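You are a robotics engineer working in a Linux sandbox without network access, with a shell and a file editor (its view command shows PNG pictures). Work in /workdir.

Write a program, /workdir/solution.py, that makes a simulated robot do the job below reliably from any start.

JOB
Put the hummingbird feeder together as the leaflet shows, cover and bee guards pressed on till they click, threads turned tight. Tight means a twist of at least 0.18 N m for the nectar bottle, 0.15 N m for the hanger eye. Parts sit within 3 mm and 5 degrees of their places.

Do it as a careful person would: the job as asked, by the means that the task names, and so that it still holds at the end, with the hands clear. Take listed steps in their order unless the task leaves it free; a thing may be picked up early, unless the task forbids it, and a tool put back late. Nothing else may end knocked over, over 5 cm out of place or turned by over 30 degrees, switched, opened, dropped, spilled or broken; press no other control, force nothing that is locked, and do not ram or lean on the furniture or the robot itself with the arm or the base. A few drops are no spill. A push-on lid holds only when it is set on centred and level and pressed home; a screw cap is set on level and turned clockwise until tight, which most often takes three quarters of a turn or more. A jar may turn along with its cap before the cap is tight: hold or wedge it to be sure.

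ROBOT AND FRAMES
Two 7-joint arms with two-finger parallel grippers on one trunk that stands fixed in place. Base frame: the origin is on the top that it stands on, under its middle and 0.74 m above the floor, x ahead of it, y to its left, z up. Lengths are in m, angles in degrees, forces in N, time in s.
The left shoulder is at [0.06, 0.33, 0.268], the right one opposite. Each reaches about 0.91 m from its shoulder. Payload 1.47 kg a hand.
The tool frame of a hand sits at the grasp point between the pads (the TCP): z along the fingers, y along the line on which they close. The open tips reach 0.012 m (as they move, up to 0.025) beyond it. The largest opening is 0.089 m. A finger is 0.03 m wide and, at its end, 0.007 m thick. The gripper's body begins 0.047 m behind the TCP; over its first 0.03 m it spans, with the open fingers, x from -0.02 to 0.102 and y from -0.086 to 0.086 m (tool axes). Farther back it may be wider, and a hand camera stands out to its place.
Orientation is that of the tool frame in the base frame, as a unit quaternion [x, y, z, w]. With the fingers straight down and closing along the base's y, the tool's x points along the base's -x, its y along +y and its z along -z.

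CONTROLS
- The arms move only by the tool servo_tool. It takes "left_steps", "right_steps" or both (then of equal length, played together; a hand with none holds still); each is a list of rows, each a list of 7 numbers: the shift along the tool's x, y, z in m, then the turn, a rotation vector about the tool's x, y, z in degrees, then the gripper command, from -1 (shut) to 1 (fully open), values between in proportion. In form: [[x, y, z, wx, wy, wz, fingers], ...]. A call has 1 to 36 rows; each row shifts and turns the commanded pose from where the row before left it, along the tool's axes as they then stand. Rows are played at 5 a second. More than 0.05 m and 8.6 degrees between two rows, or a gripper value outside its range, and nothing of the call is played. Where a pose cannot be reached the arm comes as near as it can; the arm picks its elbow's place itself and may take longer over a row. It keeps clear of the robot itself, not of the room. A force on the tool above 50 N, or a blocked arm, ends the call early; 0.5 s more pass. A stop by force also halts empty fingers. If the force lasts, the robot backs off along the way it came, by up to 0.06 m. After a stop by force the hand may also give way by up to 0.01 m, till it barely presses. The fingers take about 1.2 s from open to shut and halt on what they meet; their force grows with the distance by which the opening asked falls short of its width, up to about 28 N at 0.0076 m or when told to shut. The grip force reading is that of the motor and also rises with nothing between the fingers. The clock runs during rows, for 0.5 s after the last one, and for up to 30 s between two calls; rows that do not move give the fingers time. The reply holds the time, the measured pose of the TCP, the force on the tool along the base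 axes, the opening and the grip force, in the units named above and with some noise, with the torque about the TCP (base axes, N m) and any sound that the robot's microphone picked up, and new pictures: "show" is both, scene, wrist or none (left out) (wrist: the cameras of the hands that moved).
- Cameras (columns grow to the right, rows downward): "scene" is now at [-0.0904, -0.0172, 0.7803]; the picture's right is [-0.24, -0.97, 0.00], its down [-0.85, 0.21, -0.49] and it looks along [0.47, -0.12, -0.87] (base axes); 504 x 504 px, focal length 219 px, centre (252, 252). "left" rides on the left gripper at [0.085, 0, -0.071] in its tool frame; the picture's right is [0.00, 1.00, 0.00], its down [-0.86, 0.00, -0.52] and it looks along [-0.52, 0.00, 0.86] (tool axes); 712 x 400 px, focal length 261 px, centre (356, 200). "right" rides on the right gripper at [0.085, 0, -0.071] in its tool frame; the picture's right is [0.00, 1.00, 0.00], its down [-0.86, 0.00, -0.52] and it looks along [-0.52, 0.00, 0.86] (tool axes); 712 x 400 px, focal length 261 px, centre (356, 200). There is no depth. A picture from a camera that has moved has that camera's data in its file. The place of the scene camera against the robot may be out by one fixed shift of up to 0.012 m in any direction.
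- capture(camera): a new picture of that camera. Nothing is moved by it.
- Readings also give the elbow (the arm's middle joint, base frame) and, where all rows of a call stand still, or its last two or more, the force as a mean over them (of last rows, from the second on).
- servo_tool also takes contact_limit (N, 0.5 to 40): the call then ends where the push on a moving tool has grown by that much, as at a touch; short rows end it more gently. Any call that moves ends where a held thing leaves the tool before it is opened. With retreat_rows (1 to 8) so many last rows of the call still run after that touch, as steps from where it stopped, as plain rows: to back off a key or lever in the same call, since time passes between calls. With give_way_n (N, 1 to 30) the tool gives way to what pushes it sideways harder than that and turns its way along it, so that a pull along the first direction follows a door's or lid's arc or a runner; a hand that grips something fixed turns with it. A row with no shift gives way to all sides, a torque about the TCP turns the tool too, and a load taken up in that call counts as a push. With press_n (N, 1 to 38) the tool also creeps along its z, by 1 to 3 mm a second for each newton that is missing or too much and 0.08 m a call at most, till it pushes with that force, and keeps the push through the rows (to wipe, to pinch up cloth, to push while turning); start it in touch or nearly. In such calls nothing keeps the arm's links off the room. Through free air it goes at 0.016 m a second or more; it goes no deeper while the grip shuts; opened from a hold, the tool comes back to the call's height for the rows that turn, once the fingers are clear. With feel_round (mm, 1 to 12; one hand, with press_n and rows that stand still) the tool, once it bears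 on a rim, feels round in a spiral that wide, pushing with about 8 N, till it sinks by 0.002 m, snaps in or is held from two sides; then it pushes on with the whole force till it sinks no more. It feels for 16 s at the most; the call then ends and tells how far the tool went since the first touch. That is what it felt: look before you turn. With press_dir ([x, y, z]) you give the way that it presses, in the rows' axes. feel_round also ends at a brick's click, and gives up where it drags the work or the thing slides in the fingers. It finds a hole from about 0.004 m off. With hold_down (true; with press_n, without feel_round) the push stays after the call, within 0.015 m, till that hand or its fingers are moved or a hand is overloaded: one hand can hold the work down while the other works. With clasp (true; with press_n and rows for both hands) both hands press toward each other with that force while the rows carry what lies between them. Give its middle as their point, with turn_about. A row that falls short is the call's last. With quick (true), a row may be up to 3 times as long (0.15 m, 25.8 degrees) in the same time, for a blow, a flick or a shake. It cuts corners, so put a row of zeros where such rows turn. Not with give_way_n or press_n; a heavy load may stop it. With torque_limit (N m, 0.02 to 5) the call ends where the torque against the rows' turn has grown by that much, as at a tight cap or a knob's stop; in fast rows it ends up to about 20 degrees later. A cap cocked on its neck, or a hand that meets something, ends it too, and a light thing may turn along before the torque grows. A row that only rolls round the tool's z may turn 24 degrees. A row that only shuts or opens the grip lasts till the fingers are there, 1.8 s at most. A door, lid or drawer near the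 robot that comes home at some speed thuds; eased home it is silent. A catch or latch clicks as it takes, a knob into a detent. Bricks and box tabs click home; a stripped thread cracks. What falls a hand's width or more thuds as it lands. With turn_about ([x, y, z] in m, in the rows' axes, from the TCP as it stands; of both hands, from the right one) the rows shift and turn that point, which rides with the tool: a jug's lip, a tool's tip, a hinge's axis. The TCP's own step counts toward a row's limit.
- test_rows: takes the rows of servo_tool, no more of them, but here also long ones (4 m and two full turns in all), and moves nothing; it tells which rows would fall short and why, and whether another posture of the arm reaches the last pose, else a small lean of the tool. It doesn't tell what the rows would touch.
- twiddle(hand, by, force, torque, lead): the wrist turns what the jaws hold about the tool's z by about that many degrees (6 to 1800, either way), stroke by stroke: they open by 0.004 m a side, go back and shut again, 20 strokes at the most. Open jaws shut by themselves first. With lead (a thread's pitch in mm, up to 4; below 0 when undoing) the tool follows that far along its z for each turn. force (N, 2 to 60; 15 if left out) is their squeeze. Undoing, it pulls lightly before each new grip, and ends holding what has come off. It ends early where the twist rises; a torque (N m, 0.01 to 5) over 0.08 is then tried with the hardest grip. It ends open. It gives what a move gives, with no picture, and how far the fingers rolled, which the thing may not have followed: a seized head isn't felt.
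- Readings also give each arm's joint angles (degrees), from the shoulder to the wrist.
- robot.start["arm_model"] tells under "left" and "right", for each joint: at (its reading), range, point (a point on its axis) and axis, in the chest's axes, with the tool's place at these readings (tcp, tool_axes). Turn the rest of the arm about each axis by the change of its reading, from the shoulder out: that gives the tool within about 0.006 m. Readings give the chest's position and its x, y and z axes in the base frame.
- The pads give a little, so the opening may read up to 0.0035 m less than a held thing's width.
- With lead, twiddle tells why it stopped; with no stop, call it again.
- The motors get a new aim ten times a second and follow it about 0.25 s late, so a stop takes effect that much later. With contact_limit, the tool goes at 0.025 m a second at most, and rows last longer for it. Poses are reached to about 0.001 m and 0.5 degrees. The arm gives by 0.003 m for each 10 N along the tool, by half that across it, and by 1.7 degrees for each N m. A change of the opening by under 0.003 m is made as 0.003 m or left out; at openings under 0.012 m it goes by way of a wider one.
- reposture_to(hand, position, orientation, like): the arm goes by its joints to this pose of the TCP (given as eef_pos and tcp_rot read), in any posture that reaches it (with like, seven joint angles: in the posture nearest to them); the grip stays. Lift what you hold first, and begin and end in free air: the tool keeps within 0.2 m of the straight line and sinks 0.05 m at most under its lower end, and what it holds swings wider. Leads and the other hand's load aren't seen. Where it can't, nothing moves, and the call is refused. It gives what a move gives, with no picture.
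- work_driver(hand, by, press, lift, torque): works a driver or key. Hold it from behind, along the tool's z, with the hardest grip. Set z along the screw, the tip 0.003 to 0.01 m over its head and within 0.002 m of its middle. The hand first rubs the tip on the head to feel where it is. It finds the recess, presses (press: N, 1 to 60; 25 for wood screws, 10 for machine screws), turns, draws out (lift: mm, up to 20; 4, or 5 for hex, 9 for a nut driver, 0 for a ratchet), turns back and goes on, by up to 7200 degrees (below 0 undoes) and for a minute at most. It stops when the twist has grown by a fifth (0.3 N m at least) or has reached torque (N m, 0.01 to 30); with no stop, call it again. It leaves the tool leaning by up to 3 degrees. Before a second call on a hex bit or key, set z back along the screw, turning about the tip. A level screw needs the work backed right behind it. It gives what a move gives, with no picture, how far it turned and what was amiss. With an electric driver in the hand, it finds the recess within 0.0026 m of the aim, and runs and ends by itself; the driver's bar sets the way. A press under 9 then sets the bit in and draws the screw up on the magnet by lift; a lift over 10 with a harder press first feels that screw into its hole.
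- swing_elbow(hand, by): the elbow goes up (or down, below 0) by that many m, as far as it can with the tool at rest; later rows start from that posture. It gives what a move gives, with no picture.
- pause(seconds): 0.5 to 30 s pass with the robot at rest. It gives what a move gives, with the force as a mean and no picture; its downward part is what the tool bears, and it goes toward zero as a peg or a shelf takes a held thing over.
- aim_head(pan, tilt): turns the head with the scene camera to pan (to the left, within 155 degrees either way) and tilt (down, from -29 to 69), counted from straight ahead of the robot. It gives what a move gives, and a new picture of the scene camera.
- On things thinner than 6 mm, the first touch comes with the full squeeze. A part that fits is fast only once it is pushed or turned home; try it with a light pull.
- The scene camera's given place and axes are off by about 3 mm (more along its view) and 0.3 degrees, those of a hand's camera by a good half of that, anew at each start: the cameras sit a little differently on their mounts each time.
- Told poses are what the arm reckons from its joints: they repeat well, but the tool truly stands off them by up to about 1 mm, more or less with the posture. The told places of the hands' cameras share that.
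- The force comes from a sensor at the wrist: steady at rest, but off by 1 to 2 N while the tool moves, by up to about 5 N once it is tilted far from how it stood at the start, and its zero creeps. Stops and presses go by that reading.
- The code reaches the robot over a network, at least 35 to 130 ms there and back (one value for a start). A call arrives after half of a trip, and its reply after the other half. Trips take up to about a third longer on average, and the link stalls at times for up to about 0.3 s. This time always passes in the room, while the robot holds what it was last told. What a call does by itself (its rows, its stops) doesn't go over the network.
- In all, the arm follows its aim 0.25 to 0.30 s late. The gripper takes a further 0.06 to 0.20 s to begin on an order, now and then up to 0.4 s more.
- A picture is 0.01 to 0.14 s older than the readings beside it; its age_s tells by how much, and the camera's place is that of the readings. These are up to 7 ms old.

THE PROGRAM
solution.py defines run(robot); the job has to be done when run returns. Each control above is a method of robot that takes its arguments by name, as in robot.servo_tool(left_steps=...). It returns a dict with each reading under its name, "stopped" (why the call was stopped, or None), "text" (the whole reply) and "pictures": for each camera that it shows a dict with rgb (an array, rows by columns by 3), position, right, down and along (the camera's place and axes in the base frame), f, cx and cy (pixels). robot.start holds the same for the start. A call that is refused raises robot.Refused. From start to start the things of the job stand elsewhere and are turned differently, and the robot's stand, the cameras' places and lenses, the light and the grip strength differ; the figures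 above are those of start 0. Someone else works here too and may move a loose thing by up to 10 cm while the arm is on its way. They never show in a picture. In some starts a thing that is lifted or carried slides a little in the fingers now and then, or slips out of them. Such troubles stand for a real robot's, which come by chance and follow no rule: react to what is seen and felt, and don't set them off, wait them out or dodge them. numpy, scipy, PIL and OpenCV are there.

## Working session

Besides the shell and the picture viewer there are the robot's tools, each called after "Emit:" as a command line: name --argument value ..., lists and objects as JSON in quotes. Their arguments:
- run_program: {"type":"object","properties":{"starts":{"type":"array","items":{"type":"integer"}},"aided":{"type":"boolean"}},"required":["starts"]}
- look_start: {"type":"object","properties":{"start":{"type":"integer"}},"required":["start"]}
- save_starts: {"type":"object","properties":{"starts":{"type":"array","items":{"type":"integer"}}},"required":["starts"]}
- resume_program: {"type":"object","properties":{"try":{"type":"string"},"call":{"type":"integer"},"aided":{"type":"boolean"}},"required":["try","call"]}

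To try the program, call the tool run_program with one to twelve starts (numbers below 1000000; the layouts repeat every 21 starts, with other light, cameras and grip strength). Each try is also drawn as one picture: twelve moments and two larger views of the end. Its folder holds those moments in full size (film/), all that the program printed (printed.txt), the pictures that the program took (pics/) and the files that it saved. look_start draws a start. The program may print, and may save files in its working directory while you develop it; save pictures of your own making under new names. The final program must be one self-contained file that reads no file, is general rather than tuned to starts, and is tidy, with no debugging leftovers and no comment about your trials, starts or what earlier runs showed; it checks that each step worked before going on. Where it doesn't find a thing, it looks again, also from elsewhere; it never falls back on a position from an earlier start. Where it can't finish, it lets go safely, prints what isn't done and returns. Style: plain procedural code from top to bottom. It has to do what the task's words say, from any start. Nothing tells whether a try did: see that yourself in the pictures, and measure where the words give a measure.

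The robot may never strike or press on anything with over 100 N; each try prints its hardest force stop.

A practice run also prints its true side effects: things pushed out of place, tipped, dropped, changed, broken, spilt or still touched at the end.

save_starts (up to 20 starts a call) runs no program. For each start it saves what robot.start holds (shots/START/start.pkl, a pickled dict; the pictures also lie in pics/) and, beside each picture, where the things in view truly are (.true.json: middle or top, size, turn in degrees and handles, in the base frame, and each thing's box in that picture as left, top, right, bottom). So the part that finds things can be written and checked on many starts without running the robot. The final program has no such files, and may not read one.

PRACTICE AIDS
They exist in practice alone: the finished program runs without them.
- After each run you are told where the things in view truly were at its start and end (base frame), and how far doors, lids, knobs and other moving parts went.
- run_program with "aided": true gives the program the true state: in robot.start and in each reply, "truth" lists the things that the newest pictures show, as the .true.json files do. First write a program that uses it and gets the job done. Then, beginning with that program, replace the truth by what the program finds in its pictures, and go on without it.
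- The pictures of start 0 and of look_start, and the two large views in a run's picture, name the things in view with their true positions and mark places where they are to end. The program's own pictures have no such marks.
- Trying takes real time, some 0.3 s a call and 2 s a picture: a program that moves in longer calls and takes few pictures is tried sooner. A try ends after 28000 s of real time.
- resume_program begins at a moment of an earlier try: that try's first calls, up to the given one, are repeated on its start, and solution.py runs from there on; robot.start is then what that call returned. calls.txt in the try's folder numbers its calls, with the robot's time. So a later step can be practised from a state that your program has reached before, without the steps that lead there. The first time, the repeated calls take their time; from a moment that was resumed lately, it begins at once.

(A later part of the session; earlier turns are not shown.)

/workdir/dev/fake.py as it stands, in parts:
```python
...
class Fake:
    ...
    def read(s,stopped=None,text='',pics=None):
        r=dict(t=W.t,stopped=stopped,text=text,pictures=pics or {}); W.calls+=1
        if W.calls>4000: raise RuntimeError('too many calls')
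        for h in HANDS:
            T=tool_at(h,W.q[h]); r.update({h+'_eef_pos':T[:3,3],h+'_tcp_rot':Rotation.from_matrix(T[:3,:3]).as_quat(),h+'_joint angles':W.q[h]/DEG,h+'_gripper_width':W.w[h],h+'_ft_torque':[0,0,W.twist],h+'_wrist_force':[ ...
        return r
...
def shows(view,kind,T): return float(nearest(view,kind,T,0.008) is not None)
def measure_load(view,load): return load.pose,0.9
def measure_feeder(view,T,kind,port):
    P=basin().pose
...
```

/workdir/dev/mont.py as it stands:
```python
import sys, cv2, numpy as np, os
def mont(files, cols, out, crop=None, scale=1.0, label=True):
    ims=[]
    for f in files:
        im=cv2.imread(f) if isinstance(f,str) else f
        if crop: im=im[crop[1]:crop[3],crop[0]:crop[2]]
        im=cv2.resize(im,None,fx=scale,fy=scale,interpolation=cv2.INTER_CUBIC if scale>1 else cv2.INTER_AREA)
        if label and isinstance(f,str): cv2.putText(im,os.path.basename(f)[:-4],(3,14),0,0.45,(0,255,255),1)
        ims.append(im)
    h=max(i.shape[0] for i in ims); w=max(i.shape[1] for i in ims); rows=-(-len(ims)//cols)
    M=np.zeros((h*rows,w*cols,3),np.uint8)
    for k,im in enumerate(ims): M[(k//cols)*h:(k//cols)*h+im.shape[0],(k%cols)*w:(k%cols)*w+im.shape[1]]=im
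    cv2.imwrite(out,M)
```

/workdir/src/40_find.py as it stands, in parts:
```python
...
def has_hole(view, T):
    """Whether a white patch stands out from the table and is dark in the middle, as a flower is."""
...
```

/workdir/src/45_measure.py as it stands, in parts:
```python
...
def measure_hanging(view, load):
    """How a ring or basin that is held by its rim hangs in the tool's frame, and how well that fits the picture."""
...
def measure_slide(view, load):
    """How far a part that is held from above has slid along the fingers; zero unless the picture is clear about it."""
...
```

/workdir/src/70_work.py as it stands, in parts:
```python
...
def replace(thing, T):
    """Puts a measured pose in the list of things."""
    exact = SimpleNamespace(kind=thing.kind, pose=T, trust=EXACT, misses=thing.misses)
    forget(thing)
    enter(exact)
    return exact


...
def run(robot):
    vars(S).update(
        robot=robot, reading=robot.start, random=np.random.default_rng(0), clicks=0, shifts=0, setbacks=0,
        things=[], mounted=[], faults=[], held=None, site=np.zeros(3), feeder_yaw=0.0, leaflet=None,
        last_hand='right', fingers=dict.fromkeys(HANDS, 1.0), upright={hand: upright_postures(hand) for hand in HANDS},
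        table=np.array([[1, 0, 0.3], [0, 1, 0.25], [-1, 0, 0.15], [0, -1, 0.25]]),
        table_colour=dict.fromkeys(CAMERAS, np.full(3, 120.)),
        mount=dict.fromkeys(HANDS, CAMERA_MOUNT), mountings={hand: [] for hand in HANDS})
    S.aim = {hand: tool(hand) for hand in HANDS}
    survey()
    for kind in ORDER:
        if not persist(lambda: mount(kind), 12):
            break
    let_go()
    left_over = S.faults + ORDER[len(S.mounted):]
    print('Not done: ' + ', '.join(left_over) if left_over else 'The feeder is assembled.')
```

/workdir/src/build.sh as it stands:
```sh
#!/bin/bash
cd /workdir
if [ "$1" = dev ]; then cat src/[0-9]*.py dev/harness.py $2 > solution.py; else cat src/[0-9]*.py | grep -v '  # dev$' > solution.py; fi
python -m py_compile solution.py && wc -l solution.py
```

```bash
cd /workdir; cat src/55_grips.py src/20_parts.py
```

```text
# ---------------------------------------------------------------- how each part is gripped and where it goes

# Opening to approach with, width when held, height of the fingertips and of the middle of the grip, all in mm.
GRIPS = {'basin': (18, 3.5, 12, 24), 'ring': (16, 7.3, 2.5, 5), 'cover': (56, 48.7, 25, 31),
         'flower': (39, 28.8, 1.6, 5), 'guard': (27, 16, 3.5, 7), 'bottle': (74, 51.2, 102, 113),
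         'moat': (68, 53.5, 4, 9), 'eye': (40, 4.8, 32, 42)}
LYING_GRIPS = {'bottle': (86, 52, 12, 26), 'eye': (44, 22, 4, 11), 'guard': (34, 16, 2.5, 8)}
ALONG_LYING = {'bottle': (0.085, 0.11, 0.06), 'eye': (0.0225, 0.025), 'guard': (0.008,)}
BANKS = {'bottle': (0, -12, 12, -22, 22), 'eye': (0, -12, 12), 'guard': (0,)}
ERECTING_LEANS = {'bottle': (45, 30, 57, -33, 15), 'eye': (57, 66, -33), 'guard': (57, -33)}
PAD_HALF = 15.5 * MM

# Height above the table of a part's underside where it first meets the feeder, and where it ends.
ENTRY = {'ring': 0.034, 'cover': 0.034, 'flower': 0.0555, 'guard': 0.0555, 'bottle': 0.0585, 'moat': 0.189, 'eye': 0.189}
SEAT = {'ring': 0.008, 'cover': 0.0225, 'flower': 0.038, 'guard': 0.046, 'bottle': 0.038, 'moat': 0.173, 'eye': 0.177}
TIGHT = {'bottle': 0.18, 'eye': 0.15}


def grip_numbers(kind, T):
    return np.array((GRIPS if stands(T) else LYING_GRIPS)[kind]) * MM


def grip_pose(kind, T, point, yaw, lean, bank):
    """The tool pose at which the pads close on a part at a point of the table, with their lowest corner off it.

    The tool leans about the line on which it closes, and banks about the axis of a part that lies on its side."""
    _, width, tips, middle = grip_numbers(kind, T)
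    if bank:
        tips = max(tips, middle - (middle - 0.002 - (width / 2 + 0.007) * abs(np.sin(bank))) / np.cos(bank))
    R, side, pivot = tool_axes(yaw, lean), np.sign(lean), np.r_[point[:2], middle]
    ahead = min((middle - tips) / np.tan(2 * abs(lean) + 1e-9), PAD_HALF * np.cos(lean))
    corner = (tips - middle) * UP - side * ahead * heading(yaw)
    banked = pose(pivot, Rotation.from_rotvec(bank * heading(yaw)).as_matrix())
    return banked @ pose(corner - R @ [-side * PAD_HALF, 0, tip_reach(width)], R)


def grip_options(kind, T, leans):
    """Tool poses at which a part can be gripped, each with a cost."""
    own, ways = yaw_of(T[:3, 0]), []
    if not stands(T):
        for (rank, along), flip, bank in product(enumerate(ALONG_LYING[kind]), (0, np.pi), BANKS[kind]):
            ways.append((carried(T, along * UP), yaw_of(T[:3, 2]) + flip, bank * DEG, 0.3 * rank + abs(bank) / 25))
    elif kind in ('ring', 'basin'):
        for k, off, side in product(range(5), (0, -14, 14), (-90, 90)):
            angle = own + FIFTH * (k + 0.5) + off * DEG
            point = T[:3, 3] + (0.089 if kind == 'ring' else 0.0583) * heading(angle)
            ways.append((point, angle + side * DEG, 0, abs(off) / 70))
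    elif kind in ('cover', 'flower'):
        for k, side in product(range(5), (-90, 90)):
            point = T[:3, 3] - (kind == 'cover') * 0.8 * MM * heading(own + k * FIFTH)
            ways.append((point, own + k * FIFTH + side * DEG, 0, 0))
    else:
        ways = [(T[:3, 3], own + turn * DEG, 0, 0) for turn in range(0, 360, 180 if kind == 'eye' else 18)]
    if kind in ('flower', 'guard') and stands(T):
        ways += [(point + off * heading(yaw), yaw, 0, 0.7) for point, yaw, _, _ in ways for off in (-0.007, 0.007)]
    return [SimpleNamespace(tool=grip_pose(kind, T, point, yaw, lean * DEG, bank), lean=lean,
                            cost=cost + abs(lean - (0 if stands(T) else 45)) / 50)
            for point, yaw, bank, cost in ways for lean in leans]


def look_pose(axes, target, distance, floor=0.09, slant=0.38):
    """The tool pose that shows a target well above the fingers in the hand's picture."""
    T = pose(target - axes @ (CAMERA_MOUNT[:3, 3] + distance * np.array([-np.sin(slant), 0, np.cos(slant)])), axes)
    return shifted(T, max(floor - T[2, 3], 0) * UP)


def raised(T, height):
    return shifted(T, max(height - T[2, 3], 0) * UP)


def pick_stops(kind, T, grip):
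    """Where the tool looks at a part, where it stands over it, and where it grips it."""
    size = RADIUS[kind] if stands(T) else HEIGHT[kind] / 2
    top = carried(T, HEIGHT[kind] * UP) if stands(T) else middle_of(kind, T)
    over = shifted(grip, max(top[2] + 0.055 - grip[2, 3], 0.04) * UP)
    return [look_pose(grip[:3, :3], top, 0.15 + size, over[2, 3] + 0.025), over, grip]


def lift_pose(kind, T, grip):
    return shifted(grip, (0.11 if kind in ('ring', 'basin') else 0.075) * UP)


def plan_pick(hand, thing, grip, start=None):
    stops = pick_stops(thing.kind, thing.pose, grip)
    shape = hand_shape(grip_numbers(thing.kind, thing.pose)[0])
    if start is not None:
        stops = [tool(hand)] + stops
    return plan_visit(hand, stops + [lift_pose(thing.kind, thing.pose, grip)], shape, [thing], start)


def load_for(hand, thing, grip):
    """A part as it will sit in the hand, once the closing fingers have brought it to their middle."""
    T = np.linalg.inv(grip) @ thing.pose
    if thing.kind == 'flower':
        T[1, 3] = -1.1 * MM * np.sign(np.cos(5 * np.arctan2(T[1, 1], T[1, 0])))
    else:
        T[1, 3] = np.sign(T[1, 3]) * {'ring': 0.087, 'basin': 0.0575}.get(thing.kind, 0)
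    opened, width = grip_numbers(thing.kind, thing.pose)[:2]
    return SimpleNamespace(hand=hand, kind=thing.kind, pose=T, width=width, opened=opened)


def seat_options(kind, feeder, port):
    """Poses in which a part may end on the feeder, each with a cost."""
    if kind in ('flower', 'guard'):
        place = feeder @ upright(PORT_CIRCLE * heading(port * FIFTH) + SEAT[kind] * UP, port * FIFTH)
        turns = np.arange(0, 360, 72 if kind == 'flower' else 12)
    else:
        place = feeder @ pose(SEAT[kind] * UP)
        turns = np.arange(0, 360, 72 if kind == 'cover' else 24)
    return [place @ upright([0, 0, 0], turn * DEG) for turn in turns]


def feeder_look(load, feeder, seat):
    """The tool pose that shows the place of a held part without the part hiding it."""
    axes = (seat @ np.linalg.inv(load.pose))[:3, :3]
    target = np.r_[feeder.pose[:2, 3], ENTRY[load.kind]]
    aside = {'ring': (0.04, -0.08 * np.sign(load.pose[1, 3]), 0.13), 'cover': (0.035, 0.14, 0.13),
             'bottle': (0.035, 0.09, 0.16)}.get(load.kind)
    if aside is None:
        return [look_pose(axes, target, 0.165 if load.kind == 'eye' else 0.155, slant=0.38 if target[2] > 0.1 else 0.26)]
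    return [pose(target - axes @ (np.array(aside) * [1, side, 1]), axes) for side in (1, -1)[:1 + (load.kind != 'ring')]]


def mounting_plans(load, feeder, port, gone=()):
    """The visits to the feeder that put a held part in its place, once some things are gone from the table."""
    for seat in seat_options(load.kind, feeder.pose, port):
        end = seat @ np.linalg.inv(load.pose)
        outward = (end - feeder.pose)[:3, 3] * [1, 1, 0] / PORT_CIRCLE
        if load.kind in ('flower', 'guard') and (abs(end[:3, 1] @ outward) > 0.37 or np.linalg.norm(outward) < 0.95):
            continue
        for look in feeder_look(load, feeder, seat):
            stops = [look, shifted(end, (ENTRY[load.kind] - SEAT[load.kind] + 0.03) * UP), end]
            if load.kind in TIGHT:
                stops += [end @ upright([0, 0, 0], turn * DEG) for turn in (110, 215)]
            plan = plan_visit(load.hand, stops, hand_shape(load.opened, load), [feeder, *gone])
            if plan:
                plan.seat, plan.port = seat, port
                yield plan


def preference(plan):
    """A plan's cost with the way to it; chance has a share that grows with each setback, so that others get tried."""
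    way = np.abs(plan.postures[0] - joints(plan.hand)).max()
    failed = sum(hand == plan.hand and np.abs(q - plan.postures[0]).max() < 0.5 for hand, q in S.dead_ends)
    return plan.cost + 0.1 * way + 0.3 * (plan.hand != S.last_hand) + 2 * failed + 0.4 * S.setbacks * S.random.random()


def serving_costs(kind, feeder, ports, gone, enough=0.5):
    """For each hand that can put this kind of part on the feeder, what that costs; a low enough cost ends the search."""
    part = SimpleNamespace(kind=kind, pose=np.eye(4))
    grips = [option.tool for option in grip_options(kind, part.pose, [0])[:2 if kind == 'ring' else 1]]
    costs = {}
    for hand, port, grip in product(HANDS, ports, grips):
        plans = mounting_plans(load_for(hand, part, grip), feeder, port, gone)
        while costs.get(hand, 9) > enough and (plan := next(plans, None)):
            costs[hand] = min(plan.cost, costs.get(hand, 9))
    return costs


def pick_plans(thing, hands, leans):
    """The ways to pick a thing up; hands gives each hand's extra cost."""
    for hand, option in product(hands, grip_options(thing.kind, thing.pose, leans)):
        plan = plan_pick(hand, thing, option.tool)
        if plan:
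            plan.cost += option.cost + hands[hand]
            plan.load, plan.lean = load_for(hand, thing, option.tool), option.lean
            yield plan


def footprint(kind, erect):
    """The radius that a part takes up on the table."""
    return RADIUS['ring'] if kind == 'basin' else max(RADIUS[kind], 0.03) if erect else HEIGHT[kind] / 2


def room_round(points, skip):
    """How far points of the table are from the things on it."""
    x, y, radius, _ = posts(skip).T
    return (np.hypot(points[:, :1] - x, points[:, 1:2] - y) - radius).min(axis=1)


def free_spots(size, hands, skip):
    """Clear places on the table, well within reach of one of the hands and not far from the feeder, best first."""
    grid, faces, feet = S.cells, leaflet_faces(S.leaflet), FIXED_SPHERES[FIXED_SPHERES[:, 2] < 0.3, :3]
    room = np.min([room_round(grid, skip), flat_distance(grid[:, None], grid[~S.seen]).min(axis=1, initial=9),
                   (grid @ faces[:, :3].T + faces[:, 3]).max(axis=1) - 0.04, inside_table(grid) - 0.02,
                   flat_distance(grid[:, None], feet).min(axis=1) - 0.1], axis=0)
    reach = np.min([np.abs(flat_distance(grid, SHOULDER[hand]) - 0.47) for hand in hands], axis=0)
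    cost = (10 * np.maximum(reach - 0.1, 0) + 15 * np.maximum(size + 0.07 - room, 0) + flat_distance(grid, S.site)
            + 5 * np.maximum(0.2 - inside_table(grid), 0))
    spots = []
    for k in np.argsort(cost):
        if room[k] > size + 0.012 and len(spots) < 14 and all(flat_distance(grid[k], p) > 0.06 for p in spots):
            spots.append(grid[k])
    return spots


def plan_setting_down(load, takers, skip, erect):
    """A visit that sets a held part on a free place near the feeder's, where one of the takers can grip it well."""
    kind = load.kind
    for spot in free_spots(footprint(kind, erect), takers, skip):
        plans = []
        for yaw in np.arange(0, 360, 24) * DEG:
            place = upright(spot, yaw) if erect else lying(kind, spot, yaw)
            end = place @ np.linalg.inv(load.pose)
            stops = [shifted(end, 0.085 * UP), end, shifted(end, 0.12 * UP)]
            plan = plan_visit(load.hand, stops, hand_shape(load.opened, load), skip)
            if plan:
                plan.place = place
                plans.append(plan)
        for plan in sorted(plans, key=preference)[:3]:
            if suits(SimpleNamespace(kind=kind, pose=plan.place), takers, skip):
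                return plan
    return None


def suits(thing, takers, skip):
    """Whether work could go on with a thing if it stood there, in place of those to skip."""
    things = S.things
    S.things = [other for other in things if not any(other is old for old in skip)] + [thing]
    if thing.kind == 'basin':
        good = workable(thing)
    else:
        plans = pick_plans(thing, dict.fromkeys(takers, 0), [0] if stands(thing.pose) else ERECTING_LEANS[thing.kind])
        good = any(plan.cost < 1.3 and plan.load.pose[2, 2] < -0.2 for plan in plans)
    S.things = things
    return good


def workable(feeder):
    """Whether every step can be done with ease on a basin at this place."""
    for step, kind in enumerate(SEAT):
        gone = [thing for thing in S.things if thing.kind in list(SEAT)[:step + (kind != 'flower')]]
        for port in range(5 if kind == 'flower' else 1):
            if min(serving_costs(kind, feeder, [port], gone, 1.5).values(), default=9) > 1.5:
                return False
    return True


def plan_moving(thing, takers):
    """A way to pick up a thing that has to be stood up or brought nearer before it can be mounted, or None."""
    leans = (0, 15, 30, 45, 58, 70, -18, -33) if stands(thing.pose) else (45, 57, 66, 30, 15, 0, -33)
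    ways, tried = [], set()
    for plan in pick_plans(thing, {hand: 0.2 * (hand not in takers) for hand in HANDS}, leans):
        if plan.load.pose[2, 2] < -0.2:
            ways.append((preference(plan) + 3 * max(plan.load.pose[2, 2] + 0.7, 0), plan, True))
        if not stands(thing.pose):
            ways.append((preference(plan) + 2 + S.shifts, plan, False))
    for _, plan, erect in sorted(ways, key=lambda way: way[0]):
        manner = plan.hand, erect, round(plan.load.pose[2, 2], 1), round(plan.load.pose[0, 2], 1)
        if manner not in tried:
            tried.add(manner)
            if plan_setting_down(plan.load, takers, [thing], erect):
                plan.erect = erect
                return plan
    return None


# ---------------------------------------------------------------- the parts

def solid(*profile):
    """Points round a convex solid of revolution, from (radius, height) pairs in mm."""
    return np.vstack([circle(r, z, 48) for r, z in profile]) * MM


EYE_LOOP = np.vstack([circle(14.5, 0, 24), circle(13, 2, 24), circle(13, -2, 24)])[:, [0, 2, 1]] * MM + 39.5 * MM * UP
RING_HOLE = [solid((61, 6))]
SOLIDS = {
    'basin': [solid((67, 0), (67, 8.5)), solid((60, 8.5), (60, 32.5), (58.5, 34))],
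    'ring': [solid((90.5, 0), (90.5, 8))],
    'cover': [solid((65, 0), (65, 13), (63, 15)), solid((24.6, 15), (24.6, 36))],
    'flower': [solid((14.5, 5), (14.5, 8))],
    'guard': [solid((8, 0), (8, 11), (5.5, 14))],
    'bottle': [solid((18.5, 0), (18.5, 27)), solid((18.5, 27), (26, 43), (26, 83), (26, 127), (19, 135))],
    'moat': [solid((27, 0), (27, 14))],
    'eye': [solid((11, 0), (11, 29.5)), EYE_LOOP],
}
COLOUR = {'basin': 'red', 'ring': 'green', 'cover': 'red', 'flower': 'white', 'guard': 'yellow', 'bottle': 'red',
          'moat': 'green', 'eye': 'yellow'}
RADIUS = {kind: np.linalg.norm(np.vstack(s)[:, :2], axis=1).max() for kind, s in SOLIDS.items()}
HEIGHT = {kind: np.vstack(s)[:, 2].max() for kind, s in SOLIDS.items()}
LYING_HEIGHT = {'bottle': 26 * MM, 'eye': 11 * MM, 'guard': 8 * MM}
PORT_CIRCLE = 46 * MM
LEAFLET = np.array([0.21, 0.0965, 0.265])
LEAFLET_RIDGE = 0.056


def lying(kind, middle, direction):
    """The pose of a part on its side, with its axis toward the direction and its x axis level."""
    along = heading(direction)
    position = np.r_[middle[:2], LYING_HEIGHT[kind]] - along * HEIGHT[kind] / 2
    return pose(position, np.column_stack([np.cross(UP, along), UP, along]))


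def stands(T):
    return T[2, 2] > 0.7


def middle_of(kind, T):
    return carried(T, HEIGHT[kind] / 2 * UP)


def leaflet_faces(T):
    """The faces of the leaflet's wedge as rows (nx, ny, nz, d), with n . p + d below zero inside."""
    length, depth, height = LEAFLET
    faces = [(1, 0, 0, -length), (-1, 0, 0, -length), (0, 0, 1, -height), (0, 1, 0, -depth), (0, -1, 0, -depth),
             (0, -height, depth + LEAFLET_RIDGE, -height * depth), (0, height, depth - LEAFLET_RIDGE, -height * depth)]
    faces = np.array(faces) / np.linalg.norm(np.array(faces)[:, :3], axis=1)[:, None]
    return faces @ np.linalg.inv(T)


def inside_table(points):
    """How far points lie inside the table's nearest edge."""
    return (S.table[:, 2] - np.asarray(points)[..., :2] @ S.table[:, :2].T).min(axis=-1)
```

```bash
cd /workdir; cat src/40_find.py src/45_measure.py
```

```text
# ---------------------------------------------------------------- noticing the parts on the table

EXACT = 9999
OVERHANG = {'green': 0.02, 'yellow': 0.015, 'white': 0.03}


def loose_count(kind):
    """How many parts of this kind should be lying about."""
    used = sum(k == kind for k, _ in S.mounted) + (S.held is not None and S.held.kind == kind)
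    return (5 if kind in ('flower', 'guard') else 1) - used


def solids_of(kind, colour=None):
    """A part's solids; the basin's include what has been put on it, or the pieces of one colour."""
    more = S.mounted if kind == 'basin' else []
    return SOLIDS[kind] + [carried(T, s) for k, T in more if colour in (None, COLOUR[k]) for s in SOLIDS[k]]


def coloured_area(view, kind, T, shape=None, corner=(0, 0)):
    area = silhouette(view, solids_of(kind, COLOUR[kind]), T, shape, corner)
    return area & ~silhouette(view, RING_HOLE, T, shape, corner) if kind == 'ring' else area


def grown(mask, pixels):
    return cv2.dilate(mask.astype(np.uint8), np.ones((2 * int(pixels) + 1,) * 2)) > 0


def cut_out(mask, corner, shape):
    """A window of a mask that may reach over its border."""
    shift = np.array([[1., 0, -corner[0]], [0, 1, -corner[1]]])
    return cv2.warpAffine(mask.astype(np.uint8), shift, shape[::-1], flags=cv2.INTER_NEAREST) > 0


def mean_pixel(mask):
    return np.argwhere(mask).mean(axis=0)[::-1]


def slide_onto(view, kind, T, blob, seen, corner, rounds):
    """Slides a part over the table onto a blob; gives their overlap, the share of the part in sight, and its pose."""
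    height, aim = middle_of(kind, T)[2], mean_pixel(blob) + corner
    for left in range(rounds, -1, -1):
        area = coloured_area(view, kind, T, blob.shape, corner)
        shown = area & seen
        if not blob.sum() / 4 < shown.sum() < 8 * blob.sum():
            return 0, 0, T
        if left:
            T = shifted(T, on_level(view, aim, height) - on_level(view, mean_pixel(shown) + corner, height))
    return (shown & blob).sum() / (shown | blob).sum(), shown.sum() / area.sum(), T


def has_socket(view, T):
    """Whether a red disc is dark or grey in the middle, as the cover is and the basin is not."""
    middle = sample(view.rgb[..., 0], project(view, carried(T, level_grid(0.028 * UP, 0.011, 0.002))))
    round_it = sample(view.rgb[..., 0], project(view, carried(T, circle(0.045, 0.015)[None])))
    return np.percentile(middle, 20) < 0.7 * np.median(round_it)


def has_hole(view, T):
    """Whether a white patch stands out from the table and is dark in the middle, as a flower is."""
    def blue(points):
        return sample(view.rgb[..., 2], project(view, carried(T, points)))

    pixel = np.linalg.norm(T[:3, 3] - view.pose[:3, 3]) / view.f
    petals, round_it = (np.median(blue(circle(r, z)[None])) for r, z in ((0.01, 0.008), (0.018 + 1.5 * pixel, 0.004)))
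    return blue(level_grid(0.008 * UP, 0.003, 0.001)).min() < 0.75 * petals and petals > 1.12 * round_it


def explain(view, kinds, blob, seen, corner):
    """The part that looks most like a blob, or None."""
    fits, pixel = [], mean_pixel(blob) + corner
    for kind in kinds:
        T = upright(on_level(view, pixel, HEIGHT[kind] / 2) * [1, 1, 0])
        fit = slide_onto(view, kind, T, blob, seen, corner, 4)
        if kind in ('basin', 'cover') and 'cover' in kinds and has_socket(view, fit[2]) != (kind == 'cover'):
            continue
        if kind != 'flower' or has_hole(view, fit[2]):
            fits.append((fit, kind))
        if kind in ('bottle', 'eye'):
            middle, direction = on_level(view, pixel, LYING_HEIGHT[kind]), 0
            for turns in (np.arange(0, 360, 30), np.array([-10, 0, 10, 170, 180, 190]), np.arange(-6, 7, 3)):
                tries = [slide_onto(view, kind, lying(kind, middle, direction + turn * DEG), blob, seen, corner, 2)
                         for turn in turns]
                fit = max(tries, key=lambda tried: tried[0])
                middle, direction = middle_of(kind, fit[2]), yaw_of(fit[2][:3, 2])
            fits.append((fit, kind))
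    if fits:
        (overlap, share, T), kind = max(fits, key=lambda fit: fit[0][0])
        distance = np.linalg.norm(T[:3, 3] - view.pose[:3, 3])
        steep = view.pose[2, 3] > (0.42 if kind == 'flower' else 0.25) * distance
        alike = overlap > 0.3 and share > 0.35 if kind == 'ring' else overlap > 0.45 and share > 0.5
        if alike and steep and inside_table(middle_of(kind, T)) > -0.015:
            sharpness = view.f / distance
            return SimpleNamespace(kind=kind, pose=T, trust=overlap ** 2 * share ** 3 * sharpness, misses=0)


def parts_in(view, kinds, mask, seen):
    """The parts of these kinds that the blobs of a mask can be taken for."""
    kinds = [kind for kind in kinds if loose_count(kind) > 0]
    size = 2 * int(0.7 + (0.016 if 'ring' in kinds else 0.003) * view.f / (view.pose[2, 3] + 0.1)) + 1
    joined = cv2.morphologyEx(mask.astype(np.uint8), cv2.MORPH_CLOSE, np.ones((size, size)))
    count, labels, boxes, middles = cv2.connectedComponentsWithStats(joined)
    found = []
    for label in range(1, count * bool(kinds)):
        x, y, width, height, area = boxes[label]
        distance = np.linalg.norm(on_level(view, middles[label], 0) - view.pose[:3, 3])
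        if area < max(3, (0.5 * min(RADIUS[kind] for kind in kinds) * view.f / distance) ** 2):
            continue
        margin = max(width, height) + 3
        corner, shape = np.array([x, y]) - margin, (height + 2 * margin, width + 2 * margin)
        blob, in_sight = cut_out(labels == label, corner, shape), cut_out(seen, corner, shape)
        if 'ring' not in kinds:
            blob = ndimage.binary_fill_holes(blob)
        if (blob & in_sight).any():
            found.append(explain(view, kinds, blob & in_sight, in_sight, corner))
    return [thing for thing in found if thing]


def in_plain_sight(view, points):
    """Which points of the table a camera looks down on steeply enough, and from near enough."""
    to = points - view.pose[:3, 3]
    distance = np.linalg.norm(to, axis=-1)
    inside = (np.abs(project(view, points) / view.centre - 1) < 0.93).all(axis=-1)
    return inside & (-to[..., 2] > 0.55 * distance) & (distance < view.f / 215)


def notice(view):
    """Brings the list of things up to date with a picture, and notes in it what it shows."""
    seen, view.sightings = ~view.hidden, []
    if S.held is not None:
        seen &= ~grown(silhouette(view, SOLIDS[S.held.kind], tool(S.held.hand) @ S.held.pose), view.f / 40)
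    view.clear = seen.copy()
    view.cells = in_plain_sight(view, S.cells) & (sample(seen, project(view, S.cells)[None], 0)[0] > 0.9)
    S.seen |= view.cells
    for kinds in (('basin', 'cover', 'bottle'), ('ring',), ('moat',), ('guard', 'eye'), ('flower',)):
        colour = COLOUR[kinds[0]]
        mask = colour_mask(view, colour) & seen
        mask &= grown(view.tabletop, 0.2 * view.f) if colour == 'red' else view.inside > -OVERHANG[colour]
        for thing in [thing for thing in S.things if thing.kind in kinds]:
            area = coloured_area(view, thing.kind, thing.pose)
            whole = np.abs(project(view, thing.pose[:3, 3]) / view.centre - 1).max() < 0.9 and seen[area].all()
            if whole and area.sum() > 25 and not (mask & area).sum() > 0.04 * area.sum():
                forget(thing)
        for new in parts_in(view, kinds, mask, seen):
            view.sightings.append(new)
            enter(new)
        for thing in S.things:
            if thing.kind in kinds and thing.kind != 'ring':
                seen &= ~grown(silhouette(view, solids_of(thing.kind), thing.pose), 1 + view.f / 150)


def forget(thing):
    S.things = [other for other in S.things if other is not thing]


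def enter(new):
    """Adds a sighting to the list, unless the thing has been seen better and has not moved since."""
    def apart(old):
        return flat_distance(middle_of(old.kind, old.pose), middle_of(new.kind, new.pose))

    def overlaps(old):
        small, large = sorted([RADIUS[old.kind], RADIUS[new.kind]])
        return COLOUR[old.kind] == COLOUR[new.kind] and apart(old) < max(0.025, large + small / 2)

    same = [old for old in S.things if overlaps(old)]
    if all(new.trust > old.trust or (new.kind == old.kind and apart(old) > 0.01 + 3 / new.trust) for old in same):
        new.misses = max([old.misses for old in same], default=0)
        S.things = [old for old in S.things if not overlaps(old)] + [new]


# ---------------------------------------------------------------- measuring in close pictures

FINGER_EDGES = [((11, 45, 11.47), (-11, 45, 11.47), 12), ((-15.56, 45, 8), (-15.65, 45, -21), 14),
                ((15.77, 47.5, 10.87), (15.77, 51, 10.87), 5), ((15.77, 51.59, -3), (15.77, 51.54, 9), 8)]
PORT_TOP = 33 * MM

# An edge of each held part that the hand's camera sees well: its upper side (-1), its lower side (1) or both (0).
SLIDE_MARKS = {'cover': (SOLIDS['cover'][0], 0), 'flower': (solid((5.1, 8)), 1), 'guard': (SOLIDS['guard'][0], 0),
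               'bottle': (solid((26, 119)), -1), 'moat': (solid((27, 2.3), (27, 14)), 0), 'eye': (solid((11, 2.5)), -1)}


def nudged(T, change, pivot=None):
    """A pose shifted and turned in its own axes, about its origin or about a point given in its frame."""
    R = Rotation.from_rotvec(change[3:6]).as_matrix()
    return T @ pose(change[:3] + (0 if pivot is None else pivot - R @ pivot), R)


def falling_edges(image, pixels, normals, reach):
    """For each pixel, where the image falls most steeply along its normal, and by how much it falls there."""
    along = np.arange(-reach - 1.5, reach + 1.6, 0.25)
    spots = pixels[:, None] + along[:, None] * normals[:, None]
    sideways = (normals[:, ::-1] * [1, -1])[:, None]
    profile = sum(sample(image, spots + k * sideways) for k in (-0.8, 0, 0.8)) / 3
    slope = -ndimage.gaussian_filter1d(profile, 2.5, axis=1, order=1, mode='nearest')
    row, at = np.arange(len(pixels)), slope[:, 6:-6].argmax(axis=1) + 6
    before, peak, after = slope[row, at - 1], slope[row, at], slope[row, at + 1]
    offset = along[at] + np.clip(0.125 * (before - after) / np.minimum(before - 2 * peak + after, -1e-9), -0.25, 0.25)
    fall = (profile[row, at - 6] - profile[row, at + 6]) * (peak >= np.maximum(before, after))
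    return pixels + offset[:, None] * normals, fall


def calibrate(hand, view):
    """Finds how the hand's camera sits on its mount from the edges of the wide open fingers."""
    points, tangents = [], []
    for side in (1, -1):
        for a, b, n in FINGER_EDGES:
            a, b = (np.array([a, b]) * [1, side, 1] * MM)[::side]
            points.append(np.linspace(a, b, n))
            tangents.append(np.tile(b - a, (n, 1)))
    points, tangents = np.vstack(points), np.vstack(tangents)

    def pixels(x, where=points):
        return project(SimpleNamespace(pose=nudged(CAMERA_MOUNT, x), f=view.f, centre=view.centre), where)

    x, spread = np.zeros(7), np.array([0.0017] * 3 + [0.002] * 3 + [0.3])
    for reach in (10, 5, 3):
        run = pixels(x, points + 0.01 * tangents) - pixels(x)
        normals = run[:, ::-1] * [1, -1] / np.linalg.norm(run, axis=1)[:, None]
        found, fall = falling_edges(view.rgb.mean(axis=2), pixels(x), normals, reach)
        clear = fall > 0.1
        fit = least_squares(lambda y: np.r_[(((found - pixels(y)) * normals).sum(axis=1) + y[6]) * clear,
                                            0.15 * y / spread],
                            x, loss='cauchy', f_scale=0.3 if reach < 6 else 1.5, x_scale=spread)
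        x = fit.x
    S.mountings[hand].append(np.r_[(clear & (np.abs(fit.fun[:-7]) < 0.4)).mean(), x])
    best = np.array(sorted(S.mountings[hand], key=lambda found: -found[0])[:7])
    S.mount[hand] = nudged(CAMERA_MOUNT, np.median(best[best[:, 0] > best[0, 0] - 0.1, 1:], axis=0))


def outline_points(view, solids, T):
    """Points on the outline of some solids, in their frame, and the outward normals in the picture."""
    points, normals = [], []
    for k, corners in enumerate(solids):
        pixels = project(view, carried(T, corners))
        hull = cv2.convexHull(pixels.astype(np.float32), returnPoints=False)[:, 0]
        a, b = hull, np.roll(hull, -1)
        run = pixels[b] - pixels[a]
        length = np.linalg.norm(run, axis=1)
        total = np.r_[0, np.cumsum(length)]
        marks = np.arange(0, total[-1], max(1.5, total[-1] / 160))
        side = np.searchsorted(total, marks, 'right') - 1
        share = ((marks - total[side]) / length[side])[:, None]
        here = corners[a[side]] * (1 - share) + corners[b[side]] * share
        covered = grown(silhouette(view, solids[:k] + solids[k + 1:], T), 1)
        free = sample(covered, project(view, carried(T, here))[None], 1)[0] == 0
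        points.append(here[free])
        normals.append(((run / length[:, None])[side, ::-1] * [1, -1])[free])
    return np.vstack(points), np.vstack(normals)


def fit_outline(view, solids, image, T, spread, pivot=None):
    """Fits a pose to the edges of a part's colour; gives it with the share of the outline that was found.

    The spread tells how far the pose may be out along and about each of its own axes."""
    spread, change, share = np.maximum(spread, 1e-7), np.zeros(6), 0
    pixel = np.linalg.norm(carried(T, solids[0].mean(axis=0)) - view.pose[:3, 3]) / view.f
    first = np.clip(max(spread[:3].max(), 0.04 * spread[3:].max()) / pixel, 3, 14)
    for reach in (first, max(first / 2, 3), 2.5, 1.75):
        points, normals = outline_points(view, solids, nudged(T, change, pivot))
        if len(points) < 12:
            return T, 0
        found, fall = falling_edges(image if reach < 3 else np.minimum(image, 0.3),
                                    project(view, carried(nudged(T, change, pivot), points)), normals, reach)
        beyond = sample(image, (found + 2.5 * normals)[None])[0]
        clear = (fall > 0.05) & (beyond < 0.04 + 0.6 * fall)

        def misfit(x):
            gaps = ((found - project(view, carried(nudged(T, x, pivot), points))) * normals).sum(axis=1)
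            return np.r_[(gaps - x[6]) * clear, 0.5 * x[:6] / spread, 3 * x[6]]

        fit = least_squares(misfit, np.r_[change, 0], loss='cauchy', f_scale=reach / 4, x_scale=np.r_[spread, 1])
        change, share = fit.x[:6], (clear & (np.abs(fit.fun[:-7]) < 1)).mean()
    return nudged(T, change, pivot), share


def find_dot(view, image, T, radius, reach):
    """The dark dot on a bright ground nearest the origin of T in its xy plane: its offset there, and its contrast."""
    step = radius / 8
    grid = level_grid(np.zeros(3), reach + 2.2 * radius, step)
    patch = sample(image, project(view, carried(T, grid)))
    smooth = cv2.GaussianBlur(patch, (0, 0), 2.5)
    ground = np.min([np.roll(smooth, shift, (0, 1)) for shift in np.round(circle(13.5, 0, 12)[:, :2]).astype(int)], 0)
    depth = np.where(flat_distance(grid, 0) <= reach, ground - smooth, -9)
    at = np.unravel_index(depth.argmax(), depth.shape)
    if depth[at] <= 0:
        return np.zeros(3), 0
    offset, dark = grid[at], np.clip((ground[at] - patch) / depth[at] - 0.25, 0, 0.4)
    for _ in range(3):
        weights = dark * (flat_distance(grid, offset) < 1.5 * radius) + 1e-9
        offset = (grid * weights[..., None]).sum(axis=(0, 1)) / weights.sum()
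    return offset, depth[at] / max(ground[at], 0.1)


def round_profile(view, image, T, radii, z):
    """An image along circles about a part's axis, by degrees, with the five fifths of the turn laid on each other."""
    pixels = project(view, carried(T, np.array([circle(radius, z, 360) for radius in radii])))
    values = sample(image, pixels).mean(axis=0)
    values -= ndimage.median_filter(values, 73, mode='wrap')
    return np.sort(values.reshape(5, 72), axis=0)[1:4].mean(axis=0)


def turned_to_peak(T, profile, width):
    peak = ndimage.gaussian_filter1d(profile, width, mode='wrap').argmax()
    return T @ upright([0, 0, 0], wrapped(peak * DEG, FIFTH))


def redness(view):
    return 1 - view.rgb[..., 1] / np.maximum(view.rgb[..., 0], 0.05)


def shows(view, kind, T):
    """The share of a part's outline, at this pose, that the picture fills with the part's colour."""
    area = silhouette(view, SOLIDS[kind], T)
    if kind == 'ring':
        area &= ~silhouette(view, RING_HOLE, T)
    least = {'red': 0.1, 'green': 0.04, 'yellow': 0.12, 'white': 0.6}[COLOUR[kind]]
    return (strength(view, COLOUR[kind])[area] > least).sum() / max(area.sum(), 1)


def measure(view, kind, T, reach):
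    """The exact pose of a part that is within reach of the pose T in a close picture, and how well it fits.

    The x axis of a ring runs along a spoke, of a cover through a port, of a flower along a petal, and of an
    eye across its loop."""
    image = strength(view, COLOUR[kind])
    if kind == 'flower':
        offset, contrast = find_dot(view, image, T @ pose(8 * MM * UP), 5.1 * MM, reach)
        T = T @ pose(offset)
        return turned_to_peak(T, round_profile(view, image, T, (0.013, 0.014), 8 * MM), 7), contrast
    spread = [reach, reach, 0, 0, 0, 0] if stands(T) else [reach, 0, reach, 0, 0.2, 0]
    solids = SOLIDS[kind][:1] if kind == 'eye' and stands(T) else SOLIDS[kind]
    T, share = fit_outline(view, solids, image, T, spread, HEIGHT[kind] / 2 * UP)
    if kind == 'guard':
        offset, contrast = find_dot(view, image, T @ pose(14 * MM * UP), 1.3 * MM, 2.5 * MM)
        return T @ pose(offset), share * (contrast > 0.15)
    if kind == 'ring':
        T = turned_to_peak(T, round_profile(view, image, T, (0.072, 0.075, 0.078), 5 * MM), 1.5)
    if kind == 'cover':
        T = turned_to_peak(T, -round_profile(view, redness(view), T, (0.045, 0.046, 0.047), PORT_TOP), 1)
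    if kind == 'eye' and stands(T):
        loop = np.array([[np.cos(a), 0, np.sin(a)] for a in np.linspace(0, np.pi, 19)]) * 0.0123 + 0.0395 * UP
        turns = [T @ upright([0, 0, 0], turn * DEG) for turn in range(-90, 90, 5)]
        brass = np.minimum(image, 0.3)
        T = max(turns, key=lambda P: sample(brass, project(view, carried(P, loop[None]))).sum())
    return T, share


def measure_hanging(view, load):
    """How a ring or basin that is held by its rim hangs in the tool's frame, and how well that fits the picture."""
    solids, pads = [carried(load.pose, s) for s in SOLIDS[load.kind]], (tip_reach(load.width) - 0.005) * UP
    image, spread = strength(view, COLOUR[load.kind]), [0.002, 0.001, 0.002, 0.1, 0.08, 0.02]
    fits = [fit_outline(view, solids, image, nudged(view.tool, np.r_[0, 0, 0, sag * DEG, 0, 0], pads), spread, pads)
            for sag in (0, -6, 6, -12, 12, -18, 18)]
    T, share = max(fits, key=lambda fit: fit[1])
    return np.linalg.inv(view.tool) @ T @ load.pose, share


def measure_slide(view, load):
    """How far a part that is held from above has slid along the fingers; zero unless the picture is clear about it."""
    mark, facing = SLIDE_MARKS[load.kind]
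    points, normals = outline_points(view, [mark], view.tool @ load.pose)
    used = (normals[:, 1] * facing if facing else np.abs(normals[:, 1])) > 0.5
    slides = np.arange(-12, 12.1, 0.5) * MM
    pixels = project(view, carried(view.tool, carried(load.pose, points[used]) + slides[:, None, None] * UP))
    image = -np.log(view.rgb.mean(axis=2) + 0.1) if load.kind == 'flower' else strength(view, COLOUR[load.kind])
    fall = sample(image, pixels - 1.2 * normals[used]) - sample(image, pixels + 1.2 * normals[used])
    merit = np.sqrt(np.maximum(fall, 0)).mean(axis=1)
    S.log('slide', load.kind, slides[merit.argmax()] / MM, merit.max(), merit[np.abs(slides) < 2.6 * MM].max())  # dev
    return slides[merit.argmax()] * (merit[np.abs(slides) < 2.6 * MM].max() < 0.8 * merit.max())


def port_pose(feeder, port, z):
    return feeder @ upright(PORT_CIRCLE * heading(port * FIFTH) + z * UP, port * FIFTH)


def port_dots(view, T):
    """Where the picture shows the dark dots on the ports or on their guards, by port, if the feeder is about at T."""
    dots = {}
    for port in range(5):
        round_it = project(view, carried(port_pose(T, port, 0.0575), circle(0.004)[None]))
        guarded = np.median(sample(strength(view, 'yellow'), round_it)) > 0.2
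        top = port_pose(T, port, 0.0598 if guarded else 0.0555)
        offset, contrast = find_dot(view, view.rgb[..., 0], top, (1.3 if guarded else 1.8) * MM, 3.5 * MM)
        if contrast > 0.15 and sample(view.clear, round_it, 0).mean() > 0.7:
            dots[port] = carried(top, offset)
    return dots


def read_ports(view, T, focus):
    """The feeder's pose from the dots on its ports and guards, or None if they are unclear."""
    flowers = sum(kind == 'flower' for kind, _ in S.mounted)
    profile = -round_profile(view, redness(view), T, (0.045, 0.046, 0.047), 0.0555 if flowers < 2 else 0.05)
    turns = [T @ upright([0, 0, 0], turn * DEG) for turn in range(-36, 36, 6)]
    for start in [T, turned_to_peak(T, profile, 1 if flowers < 2 else 5)] + turns:
        dots = port_dots(view, start)
        weights = np.array([[2 if port == focus else 1] for port in dots])

        def moved(x):
            return start @ upright([x[0], x[1], 0], x[2])

        def misfit(x):
            gaps = [(port_pose(moved(x), port, 0)[:2, 3] - dot[:2]) / MM for port, dot in dots.items()]
            return np.r_[(np.array(gaps) * weights).ravel(), x[:2] / MM / 8]

        if len(dots) > 1:
            fit = least_squares(misfit, np.zeros(3), loss='soft_l1', f_scale=0.5, x_scale=[MM, MM, DEG])
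            gaps = np.linalg.norm(fit.fun[:-2].reshape(-1, 2) / weights, axis=1)
            S.log('dots fit', fit.x / [MM, MM, DEG], gaps)  # dev
            if (gaps < 0.8).sum() >= min(3, len(dots)) and np.linalg.norm(fit.x[:2]) < 2.5 * MM:
                return moved(fit.x)
    return None


def measure_feeder(view, T, kind, port):
    """The feeder's exact pose, taken from the features that matter for mounting this kind of part, or None."""
    mounted = [name for name, _ in S.mounted]
    if 'bottle' in mounted:
        stud = solid((4, 177 if 'moat' in mounted else 173), (4, 188.5), (3.5, 189))
        image = view.rgb @ np.float32([1, 0, -1] if 'moat' in mounted else [0, 1, -1])
        T, share = fit_outline(view, [stud], image, T, [0.006, 0.006, 0, 0, 0, 0])
        S.log('stud share', share)  # dev
        return T if share > 0.4 else None
    solids = ([solid((65, 22.5), (65, 35.5), (63, 37.5))] if 'cover' in mounted else
              [solid((60.5, 20), (60, 32.5), (58.5, 34))] if 'ring' in mounted else SOLIDS['basin'])
    T, share = fit_outline(view, solids, strength(view, 'red'), T, [0.006, 0.006, 0, 0, 0, 0])
    S.log('feeder outline', T[:2, 3] / MM, share)  # dev
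    if share < 0.25:
        return None
    if kind == 'cover' and 'cover' not in mounted:
        return turned_to_peak(T, round_profile(view, strength(view, 'green'), T, (0.072, 0.075, 0.078), 0.013), 1.5)
    return read_ports(view, T, port) if 'cover' in mounted and kind != 'bottle' else T
```

```bash
cd /workdir; python - <<'E'
import re
p='dev/fake.py'; s=open(p).read()
s=s.replace("def measure_load(view,load): return load.pose,0.9\n","def measure_hanging(view,load): return load.pose,0.9\ndef measure_slide(view,load): return 0\ndef has_hole(view,T): return True\n")
open(p,'w').write(s)
p='src/70_work.py'; s=open(p).read()
s=s.replace("things=[], mounted=[], faults=[], held=None,","things=[], mounted=[], faults=[], dead_ends=[], held=None,")
open(p,'w').write(s)
E
cat dev/load.py | head -20; src/build.sh dev; cd dev; time python fake.py 0:21
```

```text
import glob, sys
sys.path.insert(0,'/workdir/dev')
for _f in sorted(glob.glob('/workdir/src/[0-9]*.py')): exec(compile(open(_f).read(),_f,'exec'))
from data import TRUTH, views as rawviews
from mont import mont
import time, pickle
np.set_printoptions(precision=3,suppress=True,linewidth=170)
def blank():
    S.mount={h:CAMERA_MOUNT for h in HANDS}; S.log=lambda *a: None; S.shifts=0; S.dead_ends=[]; S.setbacks=0; S.random=np.random.default_rng(0); S.last_hand='right'; S.mountings={h:[] for h in HANDS}; S.cells=level_grid(np.zeros(3),1.2,0.025).reshape(-1,3); S.seen=np.zeros(len(S.cells),bool); S.leaflet=None; S.things=[]; S.mounted=[]; S.held=None
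    S.table=np.array([[1,0,0.3],[0,1,0.25],[-1,0,0.15],[0,-1,0.25]]); S.table_colour={c:np.full(3,120.) for c in ('scene',)+HANDS}
def getviews(L,idx):
    out=[]; V=rawviews(L)
    for i in idx:
        c,r,t=V[i]; S.reading=r; out.append(read_view(c['name'],c))
    return out
def world(L):
    ROOM=pickle.load(open('/workdir/tmp/room.pkl','rb')); blank(); S.table,S.leaflet=ROOM[L]; S.reading=rawviews(L)[8][1]
    for t in TRUTH[L]:
        k=t['kind']; y=t['yaw']*DEG
        if k=='leaflet': S.leaflet=upright(np.r_[t['p'][:2],0],y); continue
2197 solution.py
0 ok n=15 t=716 cpu=36 high=0.27 shifts=5 search=0  
1 ok n=15 t=617 cpu=26 high=0.27 shifts=2 search=0  
2 ok n=15 t=710 cpu=29 high=0.27 shifts=5 search=0  
3 ok n=15 t=704 cpu=28 high=0.27 shifts=4 search=0 {'ownbase': -0.006} {'the flower needs another grip': 1}
4 ok n=15 t=689 cpu=42 high=0.67 shifts=4 search=0  
5 ok n=15 t=675 cpu=26 high=0.27 shifts=5 search=0  
6 ok n=15 t=709 cpu=39 high=0.27 shifts=5 search=0  
7 ok n=15 t=638 cpu=29 high=0.27 shifts=2 search=0  
8 ok n=15 t=675 cpu=25 high=0.29 shifts=4 search=0  
9 ok n=15 t=673 cpu=25 high=0.27 shifts=4 search=0  
10 ok n=15 t=695 cpu=36 high=0.28 shifts=4 search=0 {'other': -0.006} {'the bottle needs another grip': 1}
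11 ok n=15 t=624 cpu=21 high=0.27 shifts=2 search=0  
12 ok n=15 t=728 cpu=36 high=0.32 shifts=5 search=0  
13 ok n=15 t=668 cpu=37 high=0.27 shifts=4 search=0  {'the flower needs another grip': 1, 'the guard cannot be mounted with this grip': 1, 'the bottle needs another grip': 1}
14 ok n=15 t=606 cpu=21 high=0.27 shifts=2 search=0  
15 ok n=15 t=655 cpu=37 high=0.27 shifts=3 search=0  
16 FAIL n=14 t=673 cpu=104 high=0.30 shifts=4 search=0 {'fixed': -0.003} {'the flower needs another grip': 1, 'no free way for the left arm': 15}
17 ok n=15 t=652 cpu=26 high=0.27 shifts=3 search=0  
18 ok n=15 t=618 cpu=23 high=0.28 shifts=2 search=0  
19 ok n=15 t=725 cpu=39 high=0.29 shifts=4 search=0  {'the ring cannot be mounted with this grip': 1}
20 ok n=15 t=664 cpu=35 high=0.27 shifts=3 search=0  {'no free way for the left arm': 1}
real	6m15.769s
user	12m2.464s
sys	0m0.862s
```

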